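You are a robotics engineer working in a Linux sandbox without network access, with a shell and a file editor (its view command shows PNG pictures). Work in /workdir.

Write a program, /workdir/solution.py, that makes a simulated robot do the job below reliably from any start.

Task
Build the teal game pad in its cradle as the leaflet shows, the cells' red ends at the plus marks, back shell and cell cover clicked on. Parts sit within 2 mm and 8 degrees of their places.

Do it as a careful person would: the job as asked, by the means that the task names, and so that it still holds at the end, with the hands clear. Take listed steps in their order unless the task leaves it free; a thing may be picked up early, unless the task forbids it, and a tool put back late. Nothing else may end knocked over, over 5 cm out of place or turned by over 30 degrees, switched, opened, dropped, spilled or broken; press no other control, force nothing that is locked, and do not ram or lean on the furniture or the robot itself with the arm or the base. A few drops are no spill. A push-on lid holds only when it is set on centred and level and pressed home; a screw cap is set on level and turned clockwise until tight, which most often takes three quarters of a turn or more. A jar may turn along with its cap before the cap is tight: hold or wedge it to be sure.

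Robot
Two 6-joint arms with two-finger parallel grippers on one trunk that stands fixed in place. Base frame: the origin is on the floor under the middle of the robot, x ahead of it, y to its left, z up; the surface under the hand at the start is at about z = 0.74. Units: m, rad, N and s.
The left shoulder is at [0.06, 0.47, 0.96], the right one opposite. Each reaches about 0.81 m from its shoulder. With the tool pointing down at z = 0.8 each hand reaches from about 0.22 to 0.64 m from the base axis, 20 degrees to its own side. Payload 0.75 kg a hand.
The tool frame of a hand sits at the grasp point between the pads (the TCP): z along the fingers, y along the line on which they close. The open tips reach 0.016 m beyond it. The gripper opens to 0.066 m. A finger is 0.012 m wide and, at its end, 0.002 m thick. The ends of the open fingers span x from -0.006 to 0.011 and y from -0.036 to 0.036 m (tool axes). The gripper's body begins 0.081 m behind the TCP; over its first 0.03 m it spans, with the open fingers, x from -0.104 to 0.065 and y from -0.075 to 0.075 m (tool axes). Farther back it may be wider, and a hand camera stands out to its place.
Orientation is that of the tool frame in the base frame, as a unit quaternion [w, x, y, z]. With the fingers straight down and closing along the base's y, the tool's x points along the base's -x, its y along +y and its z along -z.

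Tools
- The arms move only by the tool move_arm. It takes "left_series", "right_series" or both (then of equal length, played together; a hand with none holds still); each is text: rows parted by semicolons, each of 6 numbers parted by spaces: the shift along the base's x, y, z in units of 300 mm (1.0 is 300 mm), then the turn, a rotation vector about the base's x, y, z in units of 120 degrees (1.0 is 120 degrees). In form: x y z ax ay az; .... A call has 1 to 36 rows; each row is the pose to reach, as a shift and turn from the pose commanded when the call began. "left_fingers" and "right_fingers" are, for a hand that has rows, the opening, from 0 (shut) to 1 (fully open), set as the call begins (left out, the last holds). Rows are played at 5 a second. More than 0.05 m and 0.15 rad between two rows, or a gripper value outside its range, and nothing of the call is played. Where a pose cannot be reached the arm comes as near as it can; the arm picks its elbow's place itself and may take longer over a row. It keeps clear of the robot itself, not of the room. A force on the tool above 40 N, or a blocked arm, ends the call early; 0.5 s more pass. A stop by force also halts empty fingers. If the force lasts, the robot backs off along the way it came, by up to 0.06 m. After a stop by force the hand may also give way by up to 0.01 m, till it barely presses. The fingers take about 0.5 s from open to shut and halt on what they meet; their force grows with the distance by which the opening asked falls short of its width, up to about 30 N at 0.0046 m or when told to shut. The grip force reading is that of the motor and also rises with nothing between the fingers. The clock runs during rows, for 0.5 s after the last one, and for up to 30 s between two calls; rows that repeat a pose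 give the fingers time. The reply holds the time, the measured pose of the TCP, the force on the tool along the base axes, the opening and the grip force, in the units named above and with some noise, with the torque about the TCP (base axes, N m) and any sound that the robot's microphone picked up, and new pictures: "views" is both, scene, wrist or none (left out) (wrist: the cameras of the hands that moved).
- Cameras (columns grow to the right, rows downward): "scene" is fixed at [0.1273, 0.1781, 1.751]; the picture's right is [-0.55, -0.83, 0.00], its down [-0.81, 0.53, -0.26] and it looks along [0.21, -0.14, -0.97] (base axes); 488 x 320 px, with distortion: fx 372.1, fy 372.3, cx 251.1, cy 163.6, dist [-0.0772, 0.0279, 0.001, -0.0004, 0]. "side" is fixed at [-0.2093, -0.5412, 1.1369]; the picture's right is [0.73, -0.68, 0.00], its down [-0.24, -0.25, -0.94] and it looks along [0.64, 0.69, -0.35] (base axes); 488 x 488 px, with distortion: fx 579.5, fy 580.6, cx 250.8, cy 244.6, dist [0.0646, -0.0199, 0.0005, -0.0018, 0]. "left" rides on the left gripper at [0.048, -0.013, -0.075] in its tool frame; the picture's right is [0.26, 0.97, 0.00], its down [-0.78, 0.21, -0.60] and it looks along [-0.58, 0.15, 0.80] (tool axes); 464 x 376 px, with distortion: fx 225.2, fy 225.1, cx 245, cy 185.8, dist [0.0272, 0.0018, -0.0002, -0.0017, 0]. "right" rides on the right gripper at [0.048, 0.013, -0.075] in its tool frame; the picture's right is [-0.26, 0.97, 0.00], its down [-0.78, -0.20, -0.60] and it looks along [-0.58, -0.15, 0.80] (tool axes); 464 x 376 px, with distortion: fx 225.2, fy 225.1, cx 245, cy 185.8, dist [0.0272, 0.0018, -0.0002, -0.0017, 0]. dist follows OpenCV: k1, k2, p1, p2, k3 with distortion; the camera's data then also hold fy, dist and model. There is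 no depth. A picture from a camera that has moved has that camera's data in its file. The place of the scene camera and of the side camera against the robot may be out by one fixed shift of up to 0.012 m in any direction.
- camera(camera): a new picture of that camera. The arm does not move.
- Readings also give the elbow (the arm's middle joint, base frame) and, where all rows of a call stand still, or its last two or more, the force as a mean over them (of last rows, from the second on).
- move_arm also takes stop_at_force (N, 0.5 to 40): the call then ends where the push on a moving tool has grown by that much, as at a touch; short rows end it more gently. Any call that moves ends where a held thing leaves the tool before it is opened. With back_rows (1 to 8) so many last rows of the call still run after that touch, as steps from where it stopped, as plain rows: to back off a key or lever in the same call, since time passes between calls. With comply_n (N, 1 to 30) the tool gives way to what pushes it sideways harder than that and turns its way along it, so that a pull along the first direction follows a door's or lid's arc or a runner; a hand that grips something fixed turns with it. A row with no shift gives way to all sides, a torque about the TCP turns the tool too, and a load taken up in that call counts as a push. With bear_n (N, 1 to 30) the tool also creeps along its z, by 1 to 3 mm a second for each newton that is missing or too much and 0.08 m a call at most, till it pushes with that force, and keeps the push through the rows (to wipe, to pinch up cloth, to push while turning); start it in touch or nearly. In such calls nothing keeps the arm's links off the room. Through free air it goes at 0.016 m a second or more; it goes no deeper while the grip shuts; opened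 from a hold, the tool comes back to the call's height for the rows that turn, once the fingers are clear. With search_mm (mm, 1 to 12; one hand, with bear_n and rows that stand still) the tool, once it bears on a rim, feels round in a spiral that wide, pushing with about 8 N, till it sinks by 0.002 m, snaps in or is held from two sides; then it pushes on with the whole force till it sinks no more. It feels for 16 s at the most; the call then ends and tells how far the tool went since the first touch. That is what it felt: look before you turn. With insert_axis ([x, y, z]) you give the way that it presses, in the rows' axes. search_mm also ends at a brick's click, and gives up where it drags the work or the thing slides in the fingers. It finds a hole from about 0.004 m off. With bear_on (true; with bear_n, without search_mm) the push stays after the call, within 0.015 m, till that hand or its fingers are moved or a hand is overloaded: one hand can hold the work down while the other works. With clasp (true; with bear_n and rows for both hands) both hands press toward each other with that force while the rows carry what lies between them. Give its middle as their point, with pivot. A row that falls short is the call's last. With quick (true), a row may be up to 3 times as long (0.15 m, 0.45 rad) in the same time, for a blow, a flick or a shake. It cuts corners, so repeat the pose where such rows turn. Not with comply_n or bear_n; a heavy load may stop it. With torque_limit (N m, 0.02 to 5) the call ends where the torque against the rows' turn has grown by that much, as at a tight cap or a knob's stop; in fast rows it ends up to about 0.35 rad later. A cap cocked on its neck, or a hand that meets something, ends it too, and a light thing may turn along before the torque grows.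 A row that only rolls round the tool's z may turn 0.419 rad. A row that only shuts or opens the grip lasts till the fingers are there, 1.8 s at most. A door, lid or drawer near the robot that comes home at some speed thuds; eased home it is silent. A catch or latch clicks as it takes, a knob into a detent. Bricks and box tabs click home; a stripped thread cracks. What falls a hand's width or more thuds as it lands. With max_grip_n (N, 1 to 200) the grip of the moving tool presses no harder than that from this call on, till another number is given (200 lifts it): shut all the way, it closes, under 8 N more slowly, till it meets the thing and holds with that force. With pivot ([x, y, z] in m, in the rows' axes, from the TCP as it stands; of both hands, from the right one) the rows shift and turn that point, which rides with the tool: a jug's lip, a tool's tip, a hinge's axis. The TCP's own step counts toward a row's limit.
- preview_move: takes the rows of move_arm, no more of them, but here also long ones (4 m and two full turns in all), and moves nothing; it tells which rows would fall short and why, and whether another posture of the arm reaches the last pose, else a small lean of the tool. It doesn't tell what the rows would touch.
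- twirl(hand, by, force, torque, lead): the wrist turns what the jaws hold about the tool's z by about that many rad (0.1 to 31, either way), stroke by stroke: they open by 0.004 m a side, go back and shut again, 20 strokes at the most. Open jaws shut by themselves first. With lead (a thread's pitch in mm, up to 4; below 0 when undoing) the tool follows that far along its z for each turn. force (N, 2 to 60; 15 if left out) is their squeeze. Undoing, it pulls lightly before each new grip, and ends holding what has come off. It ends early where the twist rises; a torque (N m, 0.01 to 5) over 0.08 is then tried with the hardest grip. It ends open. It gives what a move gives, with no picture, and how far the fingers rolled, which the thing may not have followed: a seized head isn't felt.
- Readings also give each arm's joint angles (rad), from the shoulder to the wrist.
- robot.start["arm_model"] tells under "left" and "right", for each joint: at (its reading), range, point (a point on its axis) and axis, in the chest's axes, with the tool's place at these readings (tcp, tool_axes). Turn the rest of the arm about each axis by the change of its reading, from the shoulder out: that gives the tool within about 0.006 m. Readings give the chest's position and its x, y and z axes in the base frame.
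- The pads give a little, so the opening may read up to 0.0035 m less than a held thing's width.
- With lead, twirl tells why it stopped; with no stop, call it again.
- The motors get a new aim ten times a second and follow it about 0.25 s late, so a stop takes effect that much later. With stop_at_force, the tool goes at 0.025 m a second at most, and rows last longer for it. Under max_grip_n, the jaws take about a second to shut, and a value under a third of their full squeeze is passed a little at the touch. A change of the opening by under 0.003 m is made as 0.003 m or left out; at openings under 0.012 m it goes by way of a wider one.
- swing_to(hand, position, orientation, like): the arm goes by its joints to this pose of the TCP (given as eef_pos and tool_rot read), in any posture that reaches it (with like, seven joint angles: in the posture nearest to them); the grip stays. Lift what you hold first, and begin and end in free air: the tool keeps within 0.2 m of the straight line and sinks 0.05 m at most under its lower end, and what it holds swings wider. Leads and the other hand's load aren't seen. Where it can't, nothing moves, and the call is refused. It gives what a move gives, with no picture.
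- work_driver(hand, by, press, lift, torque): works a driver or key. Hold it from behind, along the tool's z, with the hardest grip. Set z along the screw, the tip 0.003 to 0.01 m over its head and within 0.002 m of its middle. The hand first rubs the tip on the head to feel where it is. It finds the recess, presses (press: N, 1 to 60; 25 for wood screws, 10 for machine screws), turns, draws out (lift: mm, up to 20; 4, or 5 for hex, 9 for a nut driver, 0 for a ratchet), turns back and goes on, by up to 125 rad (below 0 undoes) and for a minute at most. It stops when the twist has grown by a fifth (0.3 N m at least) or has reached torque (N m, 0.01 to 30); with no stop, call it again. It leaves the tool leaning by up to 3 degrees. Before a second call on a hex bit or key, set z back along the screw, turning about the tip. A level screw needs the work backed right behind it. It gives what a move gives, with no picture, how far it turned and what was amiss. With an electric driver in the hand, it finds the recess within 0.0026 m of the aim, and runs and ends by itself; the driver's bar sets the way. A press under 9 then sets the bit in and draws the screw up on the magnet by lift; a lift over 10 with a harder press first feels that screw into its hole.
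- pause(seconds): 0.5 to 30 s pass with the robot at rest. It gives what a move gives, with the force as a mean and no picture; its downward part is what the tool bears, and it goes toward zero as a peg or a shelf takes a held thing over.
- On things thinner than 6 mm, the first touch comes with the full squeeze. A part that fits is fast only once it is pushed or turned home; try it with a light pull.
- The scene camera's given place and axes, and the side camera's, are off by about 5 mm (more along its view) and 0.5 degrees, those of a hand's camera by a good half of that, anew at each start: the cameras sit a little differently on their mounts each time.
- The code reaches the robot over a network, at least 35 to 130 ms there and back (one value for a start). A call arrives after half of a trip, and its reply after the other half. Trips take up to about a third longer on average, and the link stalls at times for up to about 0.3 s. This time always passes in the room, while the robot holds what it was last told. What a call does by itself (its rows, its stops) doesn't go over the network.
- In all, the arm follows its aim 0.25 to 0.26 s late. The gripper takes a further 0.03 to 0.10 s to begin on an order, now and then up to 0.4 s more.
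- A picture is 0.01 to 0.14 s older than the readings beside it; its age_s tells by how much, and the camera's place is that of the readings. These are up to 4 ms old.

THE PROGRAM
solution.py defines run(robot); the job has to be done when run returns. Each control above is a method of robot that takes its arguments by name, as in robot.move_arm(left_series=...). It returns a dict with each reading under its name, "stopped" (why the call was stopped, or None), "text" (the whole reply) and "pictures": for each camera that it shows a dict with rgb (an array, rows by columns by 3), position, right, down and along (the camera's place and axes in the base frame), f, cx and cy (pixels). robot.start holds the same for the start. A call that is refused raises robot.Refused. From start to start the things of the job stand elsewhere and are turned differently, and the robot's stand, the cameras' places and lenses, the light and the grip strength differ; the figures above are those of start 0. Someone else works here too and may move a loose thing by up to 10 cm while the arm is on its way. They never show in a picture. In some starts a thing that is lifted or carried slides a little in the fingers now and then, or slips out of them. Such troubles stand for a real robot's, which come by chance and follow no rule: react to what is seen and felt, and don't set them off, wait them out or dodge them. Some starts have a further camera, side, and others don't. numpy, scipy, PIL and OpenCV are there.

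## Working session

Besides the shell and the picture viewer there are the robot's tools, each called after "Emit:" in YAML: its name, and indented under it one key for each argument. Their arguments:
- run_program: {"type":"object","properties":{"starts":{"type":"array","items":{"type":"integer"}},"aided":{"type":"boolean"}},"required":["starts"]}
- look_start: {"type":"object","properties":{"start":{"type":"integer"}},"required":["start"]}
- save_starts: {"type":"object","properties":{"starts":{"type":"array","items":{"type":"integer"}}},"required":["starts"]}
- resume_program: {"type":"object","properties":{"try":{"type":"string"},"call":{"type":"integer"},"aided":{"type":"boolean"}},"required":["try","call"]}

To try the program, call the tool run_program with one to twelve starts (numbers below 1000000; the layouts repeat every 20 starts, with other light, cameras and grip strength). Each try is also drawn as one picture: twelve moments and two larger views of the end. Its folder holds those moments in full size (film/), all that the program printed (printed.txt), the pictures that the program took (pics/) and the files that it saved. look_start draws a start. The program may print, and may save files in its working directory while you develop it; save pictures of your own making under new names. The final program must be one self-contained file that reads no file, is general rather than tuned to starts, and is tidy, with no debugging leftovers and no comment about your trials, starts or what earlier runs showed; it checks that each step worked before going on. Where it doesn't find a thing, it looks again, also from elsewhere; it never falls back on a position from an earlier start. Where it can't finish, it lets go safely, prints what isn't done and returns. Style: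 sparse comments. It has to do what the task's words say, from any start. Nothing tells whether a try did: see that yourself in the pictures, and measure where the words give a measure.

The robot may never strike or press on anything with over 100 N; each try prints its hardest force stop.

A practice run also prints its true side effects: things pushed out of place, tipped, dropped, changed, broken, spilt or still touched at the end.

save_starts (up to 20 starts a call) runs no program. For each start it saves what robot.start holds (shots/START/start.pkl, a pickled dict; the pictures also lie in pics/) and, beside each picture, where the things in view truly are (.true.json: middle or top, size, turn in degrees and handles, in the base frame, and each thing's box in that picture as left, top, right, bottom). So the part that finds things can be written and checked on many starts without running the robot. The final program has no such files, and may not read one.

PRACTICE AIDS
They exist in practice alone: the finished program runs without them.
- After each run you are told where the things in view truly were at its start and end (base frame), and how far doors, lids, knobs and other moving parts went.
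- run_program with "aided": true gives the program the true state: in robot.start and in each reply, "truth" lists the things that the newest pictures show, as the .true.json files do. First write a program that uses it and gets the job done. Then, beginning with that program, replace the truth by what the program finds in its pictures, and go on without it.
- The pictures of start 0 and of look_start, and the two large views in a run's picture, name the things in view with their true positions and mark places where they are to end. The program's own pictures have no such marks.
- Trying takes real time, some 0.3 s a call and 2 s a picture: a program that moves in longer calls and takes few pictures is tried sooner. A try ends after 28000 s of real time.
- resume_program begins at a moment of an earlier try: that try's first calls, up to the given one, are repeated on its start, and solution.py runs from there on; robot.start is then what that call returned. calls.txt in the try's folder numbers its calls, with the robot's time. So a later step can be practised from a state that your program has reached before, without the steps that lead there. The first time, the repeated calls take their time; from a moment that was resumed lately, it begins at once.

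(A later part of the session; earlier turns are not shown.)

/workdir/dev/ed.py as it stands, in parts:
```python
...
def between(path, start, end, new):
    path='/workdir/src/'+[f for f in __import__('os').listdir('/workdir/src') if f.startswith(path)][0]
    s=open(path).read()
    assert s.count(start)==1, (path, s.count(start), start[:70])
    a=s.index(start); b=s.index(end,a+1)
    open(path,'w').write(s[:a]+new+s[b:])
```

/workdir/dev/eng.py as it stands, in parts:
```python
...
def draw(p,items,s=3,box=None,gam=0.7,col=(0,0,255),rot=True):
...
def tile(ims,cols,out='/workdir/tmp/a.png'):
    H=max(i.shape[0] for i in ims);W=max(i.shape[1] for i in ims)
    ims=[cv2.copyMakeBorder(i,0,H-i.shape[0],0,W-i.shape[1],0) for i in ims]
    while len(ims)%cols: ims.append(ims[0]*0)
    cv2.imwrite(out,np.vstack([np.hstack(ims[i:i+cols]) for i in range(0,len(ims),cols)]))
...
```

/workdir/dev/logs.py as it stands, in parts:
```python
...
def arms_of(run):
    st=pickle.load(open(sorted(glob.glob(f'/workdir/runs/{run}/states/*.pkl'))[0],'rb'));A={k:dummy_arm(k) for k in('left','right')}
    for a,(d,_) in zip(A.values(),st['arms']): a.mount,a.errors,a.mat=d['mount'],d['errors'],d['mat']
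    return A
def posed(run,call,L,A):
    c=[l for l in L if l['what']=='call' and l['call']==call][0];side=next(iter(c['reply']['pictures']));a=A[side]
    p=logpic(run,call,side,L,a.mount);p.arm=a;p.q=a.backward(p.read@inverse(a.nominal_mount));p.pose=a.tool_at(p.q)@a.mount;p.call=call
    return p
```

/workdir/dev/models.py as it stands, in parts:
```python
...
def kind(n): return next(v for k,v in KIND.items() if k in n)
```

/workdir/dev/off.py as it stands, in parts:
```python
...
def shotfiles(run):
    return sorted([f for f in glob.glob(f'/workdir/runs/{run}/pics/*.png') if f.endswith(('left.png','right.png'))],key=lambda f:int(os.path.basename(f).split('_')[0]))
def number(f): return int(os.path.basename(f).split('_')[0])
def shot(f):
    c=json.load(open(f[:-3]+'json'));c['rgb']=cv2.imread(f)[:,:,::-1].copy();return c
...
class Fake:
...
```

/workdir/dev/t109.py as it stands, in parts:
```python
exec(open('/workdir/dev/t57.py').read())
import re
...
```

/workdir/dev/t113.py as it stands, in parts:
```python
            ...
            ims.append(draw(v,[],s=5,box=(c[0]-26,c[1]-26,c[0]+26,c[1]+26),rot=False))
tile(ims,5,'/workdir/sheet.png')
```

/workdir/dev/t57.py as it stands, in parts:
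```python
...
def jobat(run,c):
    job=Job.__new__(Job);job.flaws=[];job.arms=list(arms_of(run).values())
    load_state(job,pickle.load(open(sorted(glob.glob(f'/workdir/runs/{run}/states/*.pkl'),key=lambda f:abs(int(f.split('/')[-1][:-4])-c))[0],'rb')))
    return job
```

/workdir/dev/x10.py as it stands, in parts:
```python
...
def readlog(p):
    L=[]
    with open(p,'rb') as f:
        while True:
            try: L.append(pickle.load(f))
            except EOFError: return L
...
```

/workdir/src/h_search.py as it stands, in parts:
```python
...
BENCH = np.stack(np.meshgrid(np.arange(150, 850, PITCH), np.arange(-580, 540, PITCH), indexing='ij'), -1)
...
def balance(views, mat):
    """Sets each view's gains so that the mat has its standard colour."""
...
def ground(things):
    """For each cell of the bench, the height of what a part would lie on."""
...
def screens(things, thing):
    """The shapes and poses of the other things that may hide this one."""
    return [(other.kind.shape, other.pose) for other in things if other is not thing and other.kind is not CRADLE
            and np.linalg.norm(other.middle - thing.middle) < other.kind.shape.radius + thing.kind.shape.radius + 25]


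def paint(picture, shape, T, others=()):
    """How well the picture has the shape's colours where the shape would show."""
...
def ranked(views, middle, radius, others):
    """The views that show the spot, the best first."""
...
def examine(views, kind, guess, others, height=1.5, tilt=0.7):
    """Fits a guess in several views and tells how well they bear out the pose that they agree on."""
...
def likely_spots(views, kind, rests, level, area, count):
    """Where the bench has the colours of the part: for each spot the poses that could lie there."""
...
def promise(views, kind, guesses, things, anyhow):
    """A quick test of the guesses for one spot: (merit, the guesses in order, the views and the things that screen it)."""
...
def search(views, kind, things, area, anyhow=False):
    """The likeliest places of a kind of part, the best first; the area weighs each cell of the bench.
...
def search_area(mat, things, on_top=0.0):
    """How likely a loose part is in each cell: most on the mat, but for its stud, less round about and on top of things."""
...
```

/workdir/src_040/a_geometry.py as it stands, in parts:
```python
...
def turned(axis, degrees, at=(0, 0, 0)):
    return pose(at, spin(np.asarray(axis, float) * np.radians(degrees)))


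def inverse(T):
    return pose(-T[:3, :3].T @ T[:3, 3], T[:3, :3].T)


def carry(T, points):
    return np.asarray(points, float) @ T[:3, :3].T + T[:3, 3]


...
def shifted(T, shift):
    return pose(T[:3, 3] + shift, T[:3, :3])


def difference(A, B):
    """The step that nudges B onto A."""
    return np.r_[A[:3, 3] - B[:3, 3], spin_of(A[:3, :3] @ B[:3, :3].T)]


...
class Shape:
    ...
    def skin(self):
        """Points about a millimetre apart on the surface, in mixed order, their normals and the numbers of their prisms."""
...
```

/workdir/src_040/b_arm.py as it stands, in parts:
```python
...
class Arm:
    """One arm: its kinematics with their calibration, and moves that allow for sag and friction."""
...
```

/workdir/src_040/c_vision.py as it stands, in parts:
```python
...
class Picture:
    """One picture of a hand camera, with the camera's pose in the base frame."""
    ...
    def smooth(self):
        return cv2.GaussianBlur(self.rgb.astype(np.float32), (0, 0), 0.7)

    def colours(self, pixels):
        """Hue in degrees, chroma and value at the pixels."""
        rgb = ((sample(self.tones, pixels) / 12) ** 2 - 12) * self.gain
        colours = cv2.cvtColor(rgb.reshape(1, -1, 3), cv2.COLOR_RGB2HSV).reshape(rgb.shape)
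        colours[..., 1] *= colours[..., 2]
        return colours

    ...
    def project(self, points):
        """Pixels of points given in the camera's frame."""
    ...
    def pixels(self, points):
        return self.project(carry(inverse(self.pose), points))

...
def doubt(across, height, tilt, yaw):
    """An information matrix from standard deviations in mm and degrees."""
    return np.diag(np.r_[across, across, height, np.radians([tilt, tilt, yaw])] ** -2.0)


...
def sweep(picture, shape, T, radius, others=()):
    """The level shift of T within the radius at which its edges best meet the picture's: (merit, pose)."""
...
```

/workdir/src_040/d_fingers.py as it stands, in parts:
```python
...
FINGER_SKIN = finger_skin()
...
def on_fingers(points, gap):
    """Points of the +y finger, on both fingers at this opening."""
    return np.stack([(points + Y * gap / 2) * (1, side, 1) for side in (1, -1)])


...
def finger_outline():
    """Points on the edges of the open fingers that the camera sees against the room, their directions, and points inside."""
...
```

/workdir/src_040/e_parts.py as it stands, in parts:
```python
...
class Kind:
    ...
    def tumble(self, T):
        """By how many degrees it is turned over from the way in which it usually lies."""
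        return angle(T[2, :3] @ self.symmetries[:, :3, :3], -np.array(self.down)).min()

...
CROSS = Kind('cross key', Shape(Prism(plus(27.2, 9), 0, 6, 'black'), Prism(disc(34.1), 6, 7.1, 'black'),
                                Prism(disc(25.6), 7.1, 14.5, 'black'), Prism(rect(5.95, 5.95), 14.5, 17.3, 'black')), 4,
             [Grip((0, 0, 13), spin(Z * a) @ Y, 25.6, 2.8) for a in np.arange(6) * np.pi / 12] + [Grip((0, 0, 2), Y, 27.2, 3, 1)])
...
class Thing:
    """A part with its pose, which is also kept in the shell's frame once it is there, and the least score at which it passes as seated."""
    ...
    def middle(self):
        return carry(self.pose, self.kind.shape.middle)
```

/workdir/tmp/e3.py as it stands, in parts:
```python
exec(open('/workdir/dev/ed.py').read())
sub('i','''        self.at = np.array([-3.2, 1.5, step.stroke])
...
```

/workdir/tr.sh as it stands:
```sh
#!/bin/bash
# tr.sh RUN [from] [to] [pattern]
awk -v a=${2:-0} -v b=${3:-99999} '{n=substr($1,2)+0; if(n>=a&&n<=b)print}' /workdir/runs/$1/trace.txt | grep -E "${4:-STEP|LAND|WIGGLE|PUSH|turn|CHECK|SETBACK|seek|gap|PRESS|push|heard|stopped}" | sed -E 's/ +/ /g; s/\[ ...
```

```bash
cd /workdir
W=200 ./tr.sh 041_start705 0 72 "calib|shell|see|miss|gap|mount" | tail -32; W=200 ./tr.sh 041_start705 396 425 "see|miss|gap"; cat src/d_fingers.py; cat dev/logs.py; cat dev/t57.py | head -30
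```

```text
[22] shell left 0.79 454
[23] shell left 0.8 416
[25] shell right 0.59 456
[26] shell right 0.69 416
[27] shell right 0.66 433
[28] shell right 0.64 457
[29] shell right 0.69 426
[30] shell right 0.65 494
[30] calib [480.25 -13.09 754.47] -90.8 [array([-2. , -5.17, -11.65, 14.64, -1.27, -10.91]), array([-16.28, -1.26, 4.72, -5.08, 8.84, -11.67])]
[48] calib2 [478.7 -11.87 755.85] -90.62 [array([-1.12, -13.63, -2.31, 13.79, -0.55, -5.34]), array([-12.8 , -5.01, 7.21, -5.69, 8.78, -10.61])]
[48] found back shell 0.73*@[573 -110 753]
[50] see 0.92 239 [0.24 -2.86 0.28 -0.13 0.03 0.39]
[51] see 0.86 231 [-0.43 -0.2 -0.12 0.05 0.03 0.14]
[52] see 0.84 224 [0.07 0.32 0.1 -0.04 0.01 0.06]
[53] see 0.84 226 [0.33 -0.36 -0.02 -0.03 -0.01 0.14]
[53] miss [-1.72 0.21 2.13 0.01 -0. -0.]
[54] see 0.9 230 [-0.36 -0.17 0.23 0.06 0.03 -0.3]
[55] see 0.89 231 [0.37 0.46 -0.31 0.02 -0.03 0.05]
[56] see 0.85 226 [-0.14 -0.14 0.08 -0.05 0.02 -0.01]
[57] see 0.85 226 [0.18 -0.32 0.04 -0.02 -0.01 0.17]
[57] miss [-1.01 0.44 2.39 0. 0. -0.]
[58] see 0.91 232 [-0.47 0.62 0. 0.05 -0.03 -0.31]
[59] see 0.87 224 [0.33 -0.22 -0.02 -0.02 0.01 0.18]
[60] see 0.85 225 [-0.09 -0.16 -0.06 -0.02 0.03 -0.04]
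[61] see 0.85 231 [0.12 0.27 -0.01 -0.01 0. 0.17]
[61] miss [-1.49 -0.61 2.15 0. -0. -0.01]
[62] see 0.92 231 [-0.13 0.01 0.07 0.06 -0.01 -0.3]
[63] see 0.86 232 [0.03 0.06 0.02 -0.03 -0. 0.]
[64] see 0.84 226 [-0.09 -0.26 -0.12 -0.01 -0.01 0.32]
[65] see 0.85 231 [0.34 0.09 0.04 0.01 0.05 -0.18]
[66] gap 22.7 15.1 10.1 miss [-2.45 -1.12 1.79 0.05 -0.31 0.2]
[72] seek narrow pad 60 0.55@[475.8 148. 755.9] up1.00
[397] see 0.73 89 [-2.3 -1.95 0.15 -0.06 -0.03 -0.]
[398] see 0.68 82 [-0.14 -0.07 0.04 0.01 0.01 -0.]
[399] see 0.71 88 [-0.57 0.13 0.12 0.01 0.01 0.]
[400] see 0.73 99 [0.05 -0.09 0. -0.01 0. -0.]
[401] gap 13.4 10.9 32.6 miss [-0.54 0.03 0.37 -0.09 -0.19 0.03]
[408] seek orange key 60 0.72@[303.4 -160.3 748.6] up1.00
[410] see 0.8 86 [-2.24 -0.42 0.02 0.03 0.04 0.]
[411] see 0.76 80 [-0.03 -0.14 -0.04 -0.01 0.03 -0.]
[412] see 0.69 81 [0.02 0.16 0.07 -0. -0.06 0.]
[413] see 0.75 95 [-0.04 0.06 0.02 -0.01 0.01 -0.]
[413] miss [-1.72 1.12 0.73 -0. -0. 0.]
[414] see 0.75 79 [-0.06 0.05 -0.08 0.01 0.02 0.]
[415] see 0.74 79 [0.03 -0.2 0.02 0.02 -0.01 0.]
[416] see 0.73 81 [-0.19 0.05 -0.06 -0.01 -0.01 -0.]
[417] see 0.74 100 [0.23 0.66 -0.17 0.02 -0.05 0.]
[418] gap 13.4 10.9 33.3 miss [-0.32 0.2 -0.97 0.06 -0.18 0.23]
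[425] seek orange key 60 0.57@[300.8 -159.2 747.4] up1.00


# ---------------------------------------------------------------- fingers

TIP = np.array([3.9, 0.0, 16.5])


def finger_section(z):
    """The corners of the +y finger's cross section at this z of the tool, with the fingers shut."""
    back = TIP[2] - z
    return np.array([(x, y, z) for x in (8.8 + 0.199 * back, -1 - 0.365 * back) for y in (0.102 * back - 0.12, 1.92 + 0.442 * back)])


FINGER_PIECES = [np.vstack([finger_section(16.5), finger_section(-40)]),
                 np.array([(x, y, z) for x, z in ((20, -39), (25.5, -45), (25, -53), (19.5, -60), (19.5, -76), (-30, -68),
                                                  (-21.6, -40)) for y in (1.7 - 0.102 * z, 27.5 - 0.15 * (z + 39))])]


def finger_skin():
    rows = []
    for z in (16.5, 15, 13, 11, 8, 5, 1, -4, -10, -18, -28, -40):
        near_in, near_out, far_in, far_out = finger_section(z)
        rows += [np.linspace(near_in, far_in, 5), np.linspace(near_out, far_out, 5)]
    return np.vstack(rows)


def box_skin(low, high):
    return np.array(list(itertools.product(*(np.linspace(a, b, int((b - a) / 25) + 2) for a, b in zip(low, high)))))


FINGER_SKIN = finger_skin()
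BODY = np.vstack([box_skin((-35, -75, -111), (35, 75, -81)), box_skin((-104, -30, -130), (-60, 30, -85)),
                  box_skin((35, -35, -111), (68, 35, -78)), box_skin((-35, -40, -200), (35, 40, -200))[::2]])


def on_fingers(points, gap):
    """Points of the +y finger, on both fingers at this opening."""
    return np.stack([(points + Y * gap / 2) * (1, side, 1) for side in (1, -1)])


def mask_fingers(picture, mount, gap):
    picture.masked[:] = 0
    for piece in FINGER_PIECES:
        for corners in on_fingers(piece, gap):
            points = carry(inverse(mount), (corners[:, None] + corners).reshape(-1, 3) / 2)
            points[:, 2] = np.maximum(points[:, 2], 0.5 * np.linalg.norm(points[:, :2], axis=1))
            hull = cv2.convexHull(np.round(picture.project(points) * 8).astype(np.int32))
            cv2.fillConvexPoly(picture.masked, hull, 1, shift=3)
    picture.masked = cv2.dilate(picture.masked, cv2.getStructuringElement(cv2.MORPH_ELLIPSE, (5, 5)))


def finger_outline():
    """Points on the edges of the open fingers that the camera sees against the room, their directions, and points inside."""
    near_in, near_out, far_in, _ = finger_section(TIP[2])
    base = finger_section(-38)
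    lines = [(near_out, base[1], 16), (near_in, far_in, 8), (far_in, base[2], 18)]
    points = np.vstack([np.linspace(a, b, n + 3)[2:-1] for a, b, n in lines])
    ahead = points + np.vstack([np.tile(unit(b - a), (n, 1)) for a, b, n in lines])
    inner = np.tile(finger_section(0).mean(0), (len(points), 1))
    points, ahead, inner = (on_fingers(p, FULL_GAP).reshape(-1, 3) for p in (points, ahead, inner))
    return points, ahead - points, inner


def measure_mount(pictures, nominal):
    """The camera's pose on the hand, from the outline that the open fingers keep through all the pictures."""
    points, tangents, inner = finger_outline()
    camera = pictures[0]
    image = np.percentile([p.smooth.mean(2) for p in pictures], 65, axis=0).astype(np.float32)
    T = mean = inverse(nominal)
    prior = doubt(3, 3, 0.35, 0.35) * 0.1
    for spread in (14, 9, 6, 4, 2.5, 1.5, 1.5, 1.5):
        P, uv, normals = edge_frames(camera, T, points, tangents)
        normals *= np.sign(((uv - camera.project(carry(T, inner))) * normals).sum(1))[:, None]
        t = np.arange(-2.5 * spread - 2, 2.5 * spread + 2.1, 0.5)
        profile = sample(image, uv[:, None] + normals[:, None] * t[:, None])
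        rise = profile[:, 2:] - profile[:, :-2]
        worth = rise * np.exp(-0.5 * (t[1:-1] / spread / 1.5) ** 2) / (profile[:, :-2] + 20) ** (spread > 2)
        best = np.clip(worth.argmax(1), 1, len(t) - 4)
        a, b, c = (rise[np.arange(len(uv)), best + k] for k in (-1, 0, 1))
        offset = t[best + 1] + np.clip(0.25 * (a - c) / np.minimum(a - 2 * b + c, -1e-6), -0.5, 0.5)
        J, step = pixel_motion(camera, T, P, normals), np.zeros(6)
        for _ in range(4):
            w = (b > 2) * camera.framed(uv) / (1 + ((offset - J @ step) / (0.5 * spread)) ** 2)
            step = np.linalg.solve(J.T @ (J * w[:, None]) + prior, J.T @ (w * offset) + prior @ difference(mean, T))
        T = nudged(T, step)
    trace('mount', w.mean(), difference(inverse(T), nominal) * [1, 1, 1, 57, 57, 57])  # dev
    return inverse(T)
exec(open('/workdir/dev/eng.py').read())
def readlog(run):
    out=[]
    with open(f'/workdir/runs/{run}/log.pkl','rb') as f:
        while True:
            try: out.append(pickle.load(f))
            except EOFError: break
    return out
def dummy_arm(side):
    a=Arm.__new__(Arm);a.side=side;a.sign=-1 if side=='left' else 1;a.shoulder=np.array([60.0, -470.0 * a.sign, 960.0]);a.errors=np.zeros(6)
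    along = unit([-0.577, -0.1528 * a.sign, 0.8024]);right = unit(np.cross(along, Z))
    a.nominal_mount = pose((48.2, 12.7 * a.sign, -74.7), np.c_[right, np.cross(along, right), along]);a.mount=a.nominal_mount
    return a
def logpic(run,call,side,L=None,mount=None,camera=None,gap=None):
    c=[l for l in L if l['what']=='call' and l['call']==call][0]
    s=dict(c['reply']['pictures'][side]);n=sum(1 for l in L if l['what']=='call' and l['call']<=call and side in (l['reply'].get('pictures') or {}))
    files=sorted(glob.glob(f'/workdir/runs/{run}/pics/*_{side}.png'),key=lambda f:int(f.split('/')[-1].split('_')[0]))
    if not files[0].split('/')[-1].startswith('000'): n-=1
    s['rgb']=cv2.imread(files[n])[:,:,::-1].copy()
    p=Picture(s);p.gap=1000*c['reply'][side+'_finger_gap']
    if camera is not None: p.pose=camera
    if mount is not None: mask_fingers(p,mount,p.gap)
    return p
def logpic(run,call,side,L=None,mount=None,camera=None,gap=None):
    c=[l for l in L if l['what']=='call' and l['call']==call][0]
    s=dict(c['reply']['pictures'][side]);n=sum(1 for l in L if l['what']=='call' and l['call']<=call and side in (l['reply'].get('pictures') or {}))
    files=sorted(glob.glob(f'/workdir/runs/{run}/pics/*_{side}.png'),key=lambda f:int(f.split('/')[-1].split('_')[0]))
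    n-=0 if side in (L[0]['reply'].get('pictures') or {}) else 1
    s['rgb']=cv2.imread(files[n])[:,:,::-1].copy()
    p=Picture(s);p.gap=1000*c['reply'][side+'_finger_gap']
    if camera is not None: p.pose=camera
    if mount is not None: mask_fingers(p,mount,p.gap)
    return p
def arms_of(run):
    st=pickle.load(open(sorted(glob.glob(f'/workdir/runs/{run}/states/*.pkl'))[0],'rb'));A={k:dummy_arm(k) for k in('left','right')}
    for a,(d,_) in zip(A.values(),st['arms']): a.mount,a.errors,a.mat=d['mount'],d['errors'],d['mat']
    return A
def posed(run,call,L,A):
    c=[l for l in L if l['what']=='call' and l['call']==call][0];side=next(iter(c['reply']['pictures']));a=A[side]
    p=logpic(run,call,side,L,a.mount);p.arm=a;p.q=a.backward(p.read@inverse(a.nominal_mount));p.pose=a.tool_at(p.q)@a.mount;p.call=call
    return p
exec(open('/workdir/dev/logs.py').read())
import time
K={k.name:k for k in [*KEYS.values(),MENU,CROSS,MOTOR,SHOULDER,SQUARE,NARROW,BOARD,CELL,BACK,COVER,FRONT,CRADLE]}
def state(run,c):
    A=arms_of(run);arms=list(A.values())
    fs=sorted(glob.glob(f'/workdir/runs/{run}/states/*.pkl'),key=lambda f:abs(int(f.split('/')[-1][:-4])-c))
    st=pickle.load(open(fs[0],'rb'))
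    return arms,[Thing(K[n],T,None if s is None else STEPS[s],*L) for n,T,s,*L in st['things']]
_r=open('/workdir/dev/rec.py').read();exec(_r[_r.index('KINDS ='):_r.index('def restore')])
def jobat(run,c):
    job=Job.__new__(Job);job.flaws=[];job.arms=list(arms_of(run).values())
    load_state(job,pickle.load(open(sorted(glob.glob(f'/workdir/runs/{run}/states/*.pkl'),key=lambda f:abs(int(f.split('/')[-1][:-4])-c))[0],'rb')))
    return job
```

```bash
cd /workdir; grep -h "mount" runs/041_*/trace.txt runs/03*/trace.txt runs/029*/trace.txt | sed -E 's/ +/ /g' | cut -c1-80 | paste - - | head -40; cat > dev/t114.py <<'E'
exec(open('/workdir/dev/t57.py').read())
run='041_start705';L=readlog(run);A=arms_of(run)
calls=[l['call'] for l in L if l['what']=='call' and 'left' in (l['reply'].get('pictures') or {})][:6]
ps=[posed(run,c,L,A) for c in calls];print(calls)
p=ps[0];p.rgb=np.repeat(np.percentile([q.smooth.mean(2) for q in ps],65,axis=0)[...,None],3,2).astype(np.uint8)
pts=finger_outline()[0]
im=draw(p,[p.project(carry(inverse(A['left'].mount),pts))],s=1.6,rot=False,gam=.5)
q=posed(run,400,L,A);r=posed(run,401,L,A) if 0 else posed(run,53,L,A)
fing=lambda q:q.project(carry(inverse(A['left'].mount),on_fingers(FINGER_SKIN,q.gap).reshape(-1,3)))
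tile([im,draw(q,[fing(q)],s=1.6,rot=False,gam=.5)],2,'/workdir/sheet.png')
E
python dev/t114.py
```

```text
[8] mount 0.91 [-0.7 0.01 2.82 -0.05 0.08 0.11]	[15] mount 0.88 [-0.91 -0.83 -2. -0.09 0.28 -0.03]
[8] mount 0.91 [-1.15 -0.85 2.27 -0. -0.17 0.02]	[15] mount 0.93 [ 2.4 1.21 -1.6 -0.41 -0.14 0.18]
[8] mount 0.91 [-0.61 1.53 0.47 0.15 0.07 0.35]	[15] mount 0.88 [-0.9 -0.88 3.06 -0.16 -0.1 0.05]
[8] mount 0.89 [ 2.8 -0.74 -0.41 0.34 0.01 0.38]	[15] mount 0.72 [-0. 3.71 5.71 0.06 0.12 1.14]
[8] mount 0.9 [-1.25 -0.65 3.03 0.03 0.29 0.14]	[15] mount 0.91 [ 0.63 0.2 0.18 -0.39 0.08 0.03]
[8] mount 0.93 [ 1.54 2.28 1.16 -0.05 -0.33 0.15]	[15] mount 0.92 [ 0.16 -0.63 -1.01 -0.17 -0.42 -0.13]
[8] mount 0.91 [0.32 0.32 3.46 0.24 0.02 0.26]	[15] mount 0.89 [-1.86 -0.44 5.63 -0.01 -0.09 0.1 ]
[8] mount 0.91 [ 2.22 -2.79 5.31 0.4 0.09 0.03]	[15] mount 0.91 [-0.11 -1.31 3.12 -0.43 -0.12 -0.14]
[8] mount 0.93 [ 3.04 -1.23 -1.46 -0.08 0.03 0.53]	[15] mount 0.94 [ 2.1 -1.37 -2.93 -0.34 -0.11 0.01]
[8] mount 0.91 [ 1.17 -0.21 1.56 0.36 -0.24 -0.09]	[15] mount 0.94 [ 3.54 -1.82 -4.61 -0.1 0. 0.01]
[8] mount 0.89 [-4.27 2.6 6.96 0.29 -0.27 -0.13]	[15] mount 0.9 [ 3.65 -0.21 -0.75 -0.18 -0.29 0.05]
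[8] mount 0.94 [ 2.32 -0.01 -0.21 0.06 0.08 0.17]	[15] mount 0.91 [-0.4 -0.66 2.66 -0.15 -0.06 -0.23]
[8] mount 0.93 [ 0.24 2.27 -1.3 0. 0.09 0.46]	[15] mount 0.92 [ 1.77 -0.99 -0.75 -0.03 -0.26 0.01]
[8] mount 0.91 [0.29 0.35 3.46 0.25 0.04 0.28]	[15] mount 0.9 [-1.8 -0.47 5.67 -0.01 -0.15 0.08]
[8] mount 0.92 [-0.43 2.67 0.5 -0.07 -0.11 0.16]	[15] mount 0.92 [ 0.29 4.07 -0.51 -0.16 0.1 -0.06]
[8] mount 0.93 [ 0.23 2.27 -1.31 0. 0.1 0.47]	[15] mount 0.9 [ 1.85 -0.89 -0.93 0.05 -0.28 0.04]
[8] mount 0.95 [ 1.99 1.77 -7.35 -0.04 -0.18 0.12]	[15] mount 0.91 [-0.5 -0.29 2.82 -0.49 0.05 -0.07]
[8] mount 0.91 [ 0.98 2.52 1.83 0.01 -0.12 -0.09]	[15] mount 0.89 [-1.71 -0.81 2.09 -0. 0.1 0.04]
[8] mount 0.91 [-3.16 -1. 1.47 0.09 -0.3 -0.12]	[15] mount 0.89 [-0.67 -0.56 1.6 -0.38 0.18 0.08]
[8] mount 0.92 [ 4.34 0.24 -3.11 0.22 0.13 -0.2 ]	[15] mount 0.91 [-1.2 -0.06 1.26 0.05 -0.03 -0.07]
[8] mount 0.88 [-3.15 0.45 6.49 0.24 -0.11 0.14]	[15] mount 0.92 [ 0.78 3.1 1.37 -0.01 -0.34 -0.24]
[8] mount 0.92 [ 2.79 -1.37 0.99 0.09 -0.07 0.02]	[15] mount 0.92 [ 1.21 -2.85 -0.73 -0.15 -0.21 -0.12]
[8] mount 0.9 [0.58 1.46 5.68 0.14 0.09 0.07]	[15] mount 0.93 [ 1.02 0.53 -2.94 -0.19 -0.39 -0.29]
[10, 11, 12, 13, 14, 15]
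```

View /workdir/sheet.png

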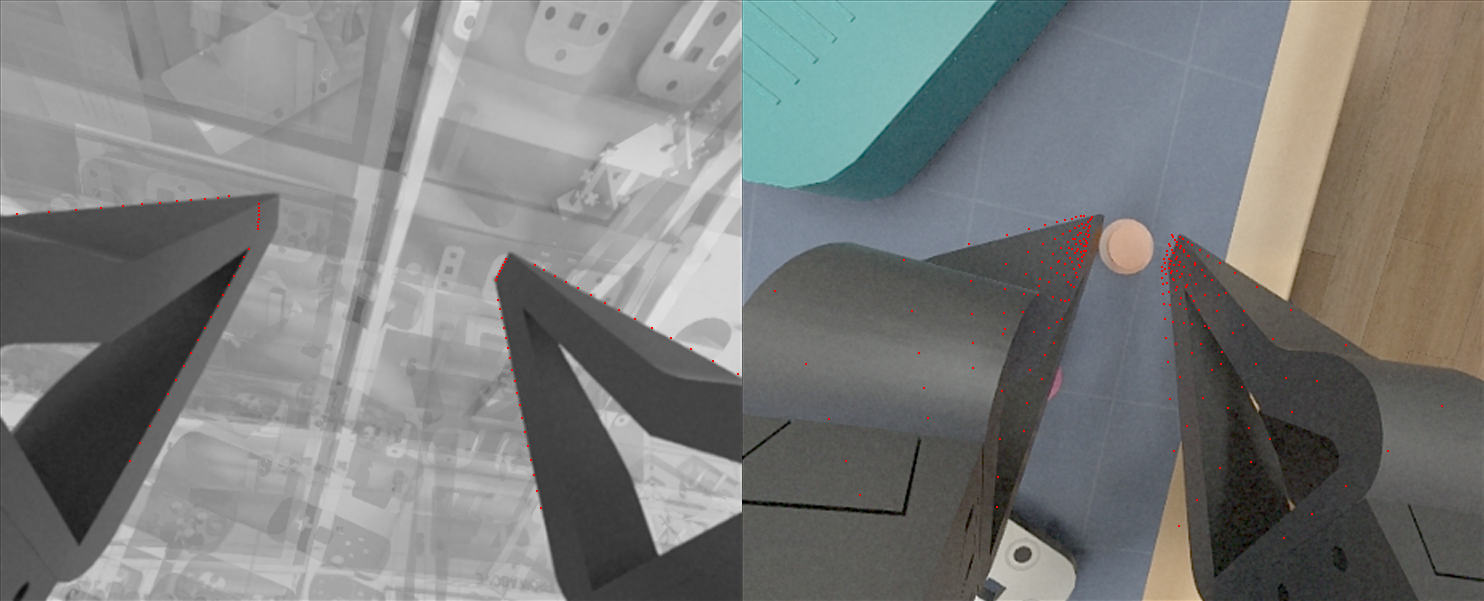

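```bash
cd /workdir; python - <<'E'
exec(open('dev/ed.py').read())
between('d','def measure_mount(pictures, nominal):','    for spread in (14','''def fit_outline(camera, image, mean, T):
    """Moves the hand's pose T in the camera's frame till the fingers' outline lies on the image's: (support, pose)."""
    points, tangents, inner = finger_outline()
    prior = doubt(3, 3, 0.35, 0.35) * 0.1
''')
s=open('src/d_fingers.py').read()
a=s.index("    trace('mount'")
s=s[:a]+'''    return w.mean(), T


def measure_mount(pictures, nominal):
    """The camera's pose on the hand, from the outline that the open fingers keep through all the pictures."""
    image = np.percentile([p.smooth.mean(2) for p in pictures], 65, axis=0).astype(np.float32)
    fits = [fit_outline(pictures[0], image, inverse(nominal), inverse(shifted(nominal, np.array(shift))))
            for shift in itertools.product((0, -2.5, 2.5), (0, -2.5, 2.5), (0, -5, 5))]
    support, T = max(fits, key=lambda item: item[0])
    trace('mount', support, difference(inverse(T), nominal) * [1, 1, 1, 57, 57, 57], np.sort([f[0] for f in fits])[::-4])  # dev
    return inverse(T)
'''
open('src/d_fingers.py','w').write(s)
E
cat > dev/t115.py <<'E'
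exec(open('/workdir/dev/off.py').read())
def trace(*a): print('   ',*[round(float(x),2) if isinstance(x,float) else x for x in a],end='')
for run in sorted([os.path.basename(d) for p in ('041','040','037','030') for d in glob.glob(f'/workdir/runs/{p}_*')],key=lambda r:int(r.split('start')[1])%20):
    fs=[f for f in shotfiles(run) if number(f)>0];print(run,end='')
    for side in ('right','left'):
        a=Arm(Fake(run),side);ps=[Picture(shot(f)) for f in fs[:12] if side in f]
        measure_mount(ps,a.nominal_mount)
    print()
E
time python dev/t115.py | sed -E 's/ +/ /g; s/mount//g'
```

```text
030_start80  0.94 [ 2.32 -0.02 -0.22 0.05 0.08 0.16] [0.94 0.94 0.94 0.94 0.94 0.94 0.94]  0.91 [-0.4 -0.66 2.67 -0.15 -0.07 -0.22] [0.91 0.91 0.91 0.91 0.91 0.91 0.91]
041_start701  0.91 [-0.71 0.01 2.83 -0.05 0.09 0.11] [0.91 0.91 0.91 0.91 0.91 0.91 0.91]  0.89 [-0.85 -0.79 -1.99 -0.07 0.24 -0.03] [0.89 0.88 0.88 0.88 0.88 0.88 0.87]
041_start702  0.92 [-1.15 -0.88 2.26 -0.02 -0.16 0.01] [0.92 0.91 0.91 0.91 0.91 0.91 0.91]  0.93 [ 2.41 1.23 -1.6 -0.4 -0.14 0.18] [0.93 0.93 0.93 0.93 0.93 0.93 0.93]
037_start82  0.93 [ 1.47 -0.12 -1.45 0.46 -0.11 0.21] [0.93 0.93 0.93 0.92 0.92 0.92 0.92]  0.96 [ 6.11 -3.14 -4.21 -0.36 0.24 -0.34] [0.96 0.95 0.95 0.95 0.95 0.95 0.95]
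041_start703  0.91 [-0.56 1.52 0.47 0.15 0.03 0.34] [0.91 0.91 0.91 0.91 0.91 0.91 0.9 ]  0.88 [-0.91 -0.89 3.06 -0.17 -0.1 0.05] [0.88 0.88 0.88 0.88 0.88 0.88 0.88]
037_start83  0.93 [ 0.22 2.31 -1.31 0.02 0.11 0.48] [0.93 0.93 0.93 0.93 0.93 0.93 0.93]  0.92 [ 1.76 -1.1 -0.72 -0.07 -0.26 -0.03] [0.92 0.92 0.92 0.91 0.91 0.91 0.91]
037_start84  0.94 [ 0.25 2.31 -1.05 -0.07 -0.11 0.33] [0.94 0.93 0.93 0.93 0.93 0.93 0.93]  0.9 [-3.3 3.76 3.48 -0.25 0.01 0.06] [0.9 0.9 0.9 0.9 0.9 0.9 0.9]
041_start705  0.9 [ 2.76 -0.72 -0.47 0.36 0.06 0.38] [0.9 0.89 0.89 0.88 0.88 0.88 0.88]  0.92 [ 1.96 -1.12 -1.49 -0.21 0.18 -0.19] [0.92 0.92 0.92 0.72 0.72 0.72 0.72]
037_start86  0.92 [ 2.64 -1.34 -0.2 0.25 0.14 0.54] [0.92 0.92 0.92 0.92 0.92 0.92 0.92]  0.91 [ 2.6 0.83 0.05 -0.27 0.05 -0.28] [0.91 0.91 0.91 0.91 0.91 0.9 0.9 ]
041_start707  0.9 [-1.26 -0.6 3.05 0.05 0.28 0.16] [0.9 0.9 0.9 0.9 0.9 0.9 0.9]  0.91 [ 0.64 0.19 0.2 -0.39 0.07 0.03] [0.91 0.91 0.91 0.91 0.91 0.91 0.91]
037_start87  0.91 [-1.53 1.39 2.86 -0.05 -0.22 0.35] [0.91 0.91 0.91 0.91 0.91 0.91 0.91]  0.94 [ 3.93 -1.86 -1.26 -0.19 0.2 -0.4 ] [0.94 0.93 0.93 0.93 0.93 0.7 0.7 ]
037_start88  0.95 [ 1.94 1.77 -7.4 -0.04 -0.15 0.11] [0.95 0.95 0.95 0.95 0.94 0.94 0.94]  0.9 [-0.51 -0.28 2.79 -0.47 0.06 -0.07] [0.9 0.9 0.9 0.9 0.9 0.9 0.9]
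041_start709  0.93 [ 1.54 2.31 1.18 -0.04 -0.34 0.16] [0.93 0.93 0.93 0.93 0.93 0.93 0.93]  0.92 [ 0.16 -0.64 -1.01 -0.18 -0.43 -0.14] [0.92 0.92 0.92 0.92 0.92 0.92 0.92]
040_start89  0.92 [-1.21 -2.13 -2.27 -0.1 -0.03 0.18] [0.92 0.91 0.91 0.91 0.91 0.91 0.91]  0.92 [ 3.61 -3.19 0.49 -0.11 0.14 0.1 ] [0.92 0.91 0.91 0.91 0.91 0.91 0.91]
040_start90  0.92 [ 1.14 0.63 1.92 -0.02 -0.08 0.26] [0.92 0.92 0.92 0.92 0.91 0.91 0.91]  0.9 [ 0.67 -0.61 0.65 -0.29 0.14 -0.21] [0.9 0.9 0.89 0.89 0.89 0.89 0.89]
040_start91  0.93 [ 1.87 1.51 -1.02 0.03 0.27 0.12] [0.93 0.92 0.92 0.92 0.92 0.92 0.92]  0.96 [ 3.33 -0.56 -2.32 -0.07 -0.09 0.11] [0.96 0.96 0.96 0.96 0.95 0.95 0.95]
040_start92  0.91 [ 0.42 -0.43 -0.49 0.09 -0.19 -0.01] [0.91 0.91 0.91 0.9 0.9 0.9 0.9 ]  0.87 [-4.12 0.12 6.88 -0.37 0.16 0.13] [0.87 0.87 0.87 0.87 0.87 0.87 0.87]
030_start614  0.92 [0.31 0.32 3.46 0.25 0.03 0.27] [0.92 0.91 0.91 0.91 0.91 0.91 0.91]  0.9 [-1.85 -0.43 5.63 -0.01 -0.1 0.11] [0.9 0.9 0.9 0.89 0.89 0.89 0.89]
040_start95  0.9 [-2.91 -1.91 0.71 0.31 -0.42 0.05] [0.9 0.9 0.9 0.9 0.9 0.9 0.9]  0.94 [ 1.05 -2.72 -4.34 -0.17 0.33 -0.24] [0.94 0.94 0.94 0.94 0.94 0.94 0.94]
040_start96  0.86 [-4.8 2.13 6.93 0.19 -0. -0.17] [0.86 0.86 0.86 0.86 0.86 0.85 0.85]  0.93 [-0.35 1.38 -0.1 -0.38 0.09 -0.02] [0.93 0.93 0.93 0.93 0.93 0.92 0.92]
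030_start76  0.91 [ 2.24 -2.81 5.3 0.39 0.08 0.03] [0.91 0.91 0.91 0.91 0.91 0.91 0.91]  0.91 [-0.1 -1.29 3.11 -0.42 -0.12 -0.13] [0.91 0.91 0.91 0.91 0.91 0.91 0.9 ]
030_start77  0.93 [ 3.01 -1.23 -1.46 -0.08 0.05 0.53] [0.93 0.93 0.93 0.93 0.93 0.93 0.93]  0.94 [ 2.1 -1.37 -2.93 -0.34 -0.11 0.01] [0.94 0.94 0.94 0.94 0.94 0.94 0.93]
030_start78  0.92 [ 1.17 -0.22 1.56 0.36 -0.23 -0.09] [0.92 0.91 0.91 0.91 0.91 0.91 0.91]  0.94 [ 3.56 -1.79 -4.59 -0.09 -0.01 0.02] [0.94 0.94 0.94 0.94 0.94 0.94 0.94]
030_start79  0.89 [-4.28 2.6 6.96 0.29 -0.26 -0.13] [0.89 0.89 0.89 0.89 0.88 0.88 0.88]  0.91 [ 3.64 -0.27 -0.69 -0.2 -0.31 0.02] [0.91 0.9 0.9 0.9 0.89 0.89 0.7 ]
real	0m12.260s
user	0m11.753s
sys	0m0.349s
```

```bash
cd /workdir; W=200 ./tr.sh 041_start703 859 990 "seek|see "; grep "found cross" runs/041_*/trace.txt runs/030*/trace.txt | cut -c1-110; cat > dev/t116.py <<'E'
exec(open('/workdir/dev/t57.py').read())
def views_of(run,a,b,job):
    L=readlog(run);A={x.side:x for x in job.arms}
    return [posed(run,l['call'],L,A) for l in L if l['what']=='call' and a<=l['call']<=b and l['reply'].get('pictures')]
def probe(run,a,b,kind,T,anyhow=False,show=True,s=4,r=42):
    job=jobat(run,a);views=views_of(run,a+1,b,job);balance(views,job.mat)
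    th=Thing(kind,T);others=screens(job.things,th);good=ranked(views,th.middle,kind.shape.radius,others)[:4]
    g=max((sweep(good[0],kind.shape,T,12,others),),key=lambda i:i[0])[1]
    f=examine(good,kind,g,others,*((8,8) if anyhow else (1.5,.7)))
    print(run,'examine at truth',round(f.score,2),f.thing.middle,round(kind.tumble(f.thing.pose)),'sup',[round(float(x.support),2) for x in f.sightings],'paint',[round(float(paint(v,kind.shape,f.thing.pose,others)),2) for v in good])
    ims=[]
    for v in good:
        c=v.pixels(f.thing.middle[None])[0];print('    colour',v.call,np.percentile(v.colours(v.pixels(carry(f.thing.pose,kind.shape.skin[0][:300]))),[25,50,75],axis=0).round().T.tolist())
        ims.append(draw(v,[(kind.shape,inverse(v.pose)@f.thing.pose)],s=s,box=(c[0]-r,c[1]-r,c[0]+r,c[1]+r),rot=False))
    area=search_area(job.mat,[t for t in job.things if t.local is None],0.9)*(np.linalg.norm(BENCH-th.middle[:2],axis=2)<170)
    for ah in (False,True):
        rests,level=(kind.rests,ground(job.things)) if ah else (kind.rests[:1],kind.level)
        spots=likely_spots(views,kind,rests,level,area,12 if kind.shape.radius>20 else 40)
        d=[round(float(np.linalg.norm((carry(sp[0],kind.shape.middle)-f.thing.middle)[:2]))) for sp in spots]
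        pr=[promise(views,kind,sp,job.things,ah)[0] for sp in spots]
        k=int(np.argmin(d)) if d else 0
        print('  anyhow',ah,'spot rank',k,'of',len(d),'dist',d[k:k+1],'promise',np.round(pr[k:k+1],2),'rank',sum(p>pr[k] for p in pr),[f'{x.score:.2f}@{x.thing.middle.round()} t{kind.tumble(x.thing.pose):.0f}' for x in search(views,kind,job.things,area,ah)[:2]])
    return ims
def lying(kind,mid,tilt=0,yaw=0,az=0):
    T=turned(Z,az)@turned(Y,tilt)@turned(Z,yaw);return shifted(T,np.array(mid,float)-carry(T,kind.shape.middle))
if __name__=='__main__' and len(sys.argv)==1:
    ims=probe('041_start703',860,887,CROSS,lying(CROSS,(587,-311,748.6),0,18))
    ims+=probe('041_start709',239,270,CROSS,lying(CROSS,(428,52,763),0,0),True)
    tile(ims,4,'/workdir/sheet.png')
E
python dev/t116.py
```

```text
[860] see 0.07 250 [-7.96 5.77 0.02 0. -0.01 -0.]
[863] seek cross key 60 0.21@[592.3 -303.6 748.5] up1.00
[869] seek cross key 170 0.31@[591.5 -303.2 748.8] up1.00
[887] seek cross key 999 0.11@[769.2 -6.8 749.] up-0.95
[905] seek cross key 999 0.36@[592.4 -304.7 747.6] up1.00
[908] seek cross key 60 0.31@[590.8 -302. 749.5] up1.00
[914] seek cross key 170 0.35@[591.1 -301.8 749.3] up1.00
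[932] seek cross key 999 0.11@[243.9 -280.5 745.6] up1.00
[950] seek cross key 999 0.14@[242.8 -274.6 748.7] up1.00
[968] seek cross key 999 0.11@[566.5 -210.4 753.9] up-1.00
[986] seek cross key 999 0.12@[245.4 -396.3 752.5] up-0.96
[987] see 0.71 380 [-1.15 -0.74 -0.83 0.19 -0.56 -0.76]
[988] see 0.69 370 [-0.01 -0. -0.38 -0.16 0.27 -0.04]
[989] see 0.67 353 [-0.04 -0.04 0.24 0.02 0.09 -0.02]
[990] see 0.64 343 [0.07 0.19 0.05 -0.15 0.24 -0.]
runs/041_start701/trace.txt:[47] found cross key 0.63*@[ 626 -137  746]
runs/041_start701/trace.txt:[47] found cross key 0.66*@[ 628 -138  747]
runs/041_start702/trace.txt:[48] found cross key 0.68*@[ 529 -218  748]
runs/041_start702/trace.txt:[48] found cross key 0.68*@[ 532 -217  749]
runs/041_start703/trace.txt:[46] found cross key 0.50*@[ 642 -301  748]
runs/041_start703/trace.txt:[46] found cross key 0.50*@[ 644 -301  749]
runs/041_start705/trace.txt:[48] found cross key 0.44*@[ 437 -178  747]
runs/041_start705/trace.txt:[48] found cross key 0.44*@[ 436 -177  747]
runs/041_start707/trace.txt:[49] found cross key 0.59*@[ 567 -200  747]
runs/041_start707/trace.txt:[49] found cross key 0.59*@[ 567 -200  748]
runs/041_start709/trace.txt:[49] found cross key 0.68*@[473 -85 748]
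runs/041_start709/trace.txt:[49] found cross key 0.68*@[473 -85 748]
runs/030_start614/trace.txt:[52] found cross key 0.60*@[ 604 -283  747]
runs/030_start614/trace.txt:[52] found cross key 0.61*@[ 606 -284  748]
runs/030_start76/trace.txt:[48] found cross key 0.57*@[ 376 -251  748]
runs/030_start76/trace.txt:[48] found cross key 0.57*@[ 378 -250  748]
runs/030_start77/trace.txt:[49] found cross key 0.58*@[436 -76 747]
runs/030_start77/trace.txt:[49] found cross key 0.61*@[437 -74 747]
runs/030_start78/trace.txt:[48] found cross key 0.62*@[ 374 -105  748]
runs/030_start78/trace.txt:[48] found cross key 0.62*@[ 374 -105  749]
runs/030_start79/trace.txt:[46] found cross key 0.49*@[ 496 -420  747] 0.26@[ 648 -231  748]
runs/030_start79/trace.txt:[46] found cross key 0.50*@[ 497 -420  748] 0.28@[ 648 -232  749]
runs/030_start80/trace.txt:[53] found cross key 0.63*@[ 312 -258  748]
runs/030_start80/trace.txt:[53] found cross key 0.63*@[ 313 -258  748]
041_start703 examine at truth 0.34 [ 591.54 -303.11  748.56] 0 sup [0.33, 0.4, 0.35, 0.35] paint [0.46, 0.9, 0.88, 0.87]
    colour 864 [[160.0, 175.0, 176.0], [5.0, 51.0, 59.0], [76.0, 95.0, 109.0]]
    colour 865 [[57.0, 170.0, 171.0], [1.0, 24.0, 29.0], [27.0, 43.0, 47.0]]
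    colour 861 [[47.0, 168.0, 169.0], [1.0, 16.0, 29.0], [24.0, 40.0, 48.0]]
    colour 880 [[52.0, 168.0, 169.0], [2.0, 25.0, 29.0], [18.0, 42.0, 47.0]]
  anyhow False spot rank 1 of 12 dist [12] promise [0.31] rank 2 ['0.34@[ 592. -303.  748.] t0', '0.00@[ 607. -484.  748.] t0']
  anyhow True spot rank 1 of 12 dist [14] promise [0.2] rank 3 ['0.13@[ 588. -311.  747.] t158', '0.10@[ 533. -296.  766.] t30']
041_start709 examine at truth 0.71 [429.03  54.93 761.83] 16 sup [0.74, 0.76, 0.71, 0.71] paint [0.94, 0.9, 0.94, 0.86]
    colour 245 [[29.0, 70.0, 175.0], [1.0, 1.0, 2.0], [27.0, 31.0, 35.0]]
    colour 244 [[49.0, 170.0, 261.0], [1.0, 1.0, 2.0], [36.0, 40.0, 43.0]]
    colour 247 [[31.0, 40.0, 144.0], [2.0, 2.0, 3.0], [33.0, 45.0, 52.0]]
    colour 246 [[31.0, 37.0, 93.0], [2.0, 3.0, 3.0], [39.0, 51.0, 66.0]]
  anyhow False spot rank 0 of 8 dist [1] promise [0.47] rank 0 ['0.13@[336. 175. 748.] t0', '0.13@[312.  71. 749.] t0']
  anyhow True spot rank 0 of 5 dist [1] promise [0.] rank 3 ['0.15@[318.  67. 748.] t180', '0.14@[333. 177. 747.] t180']
```

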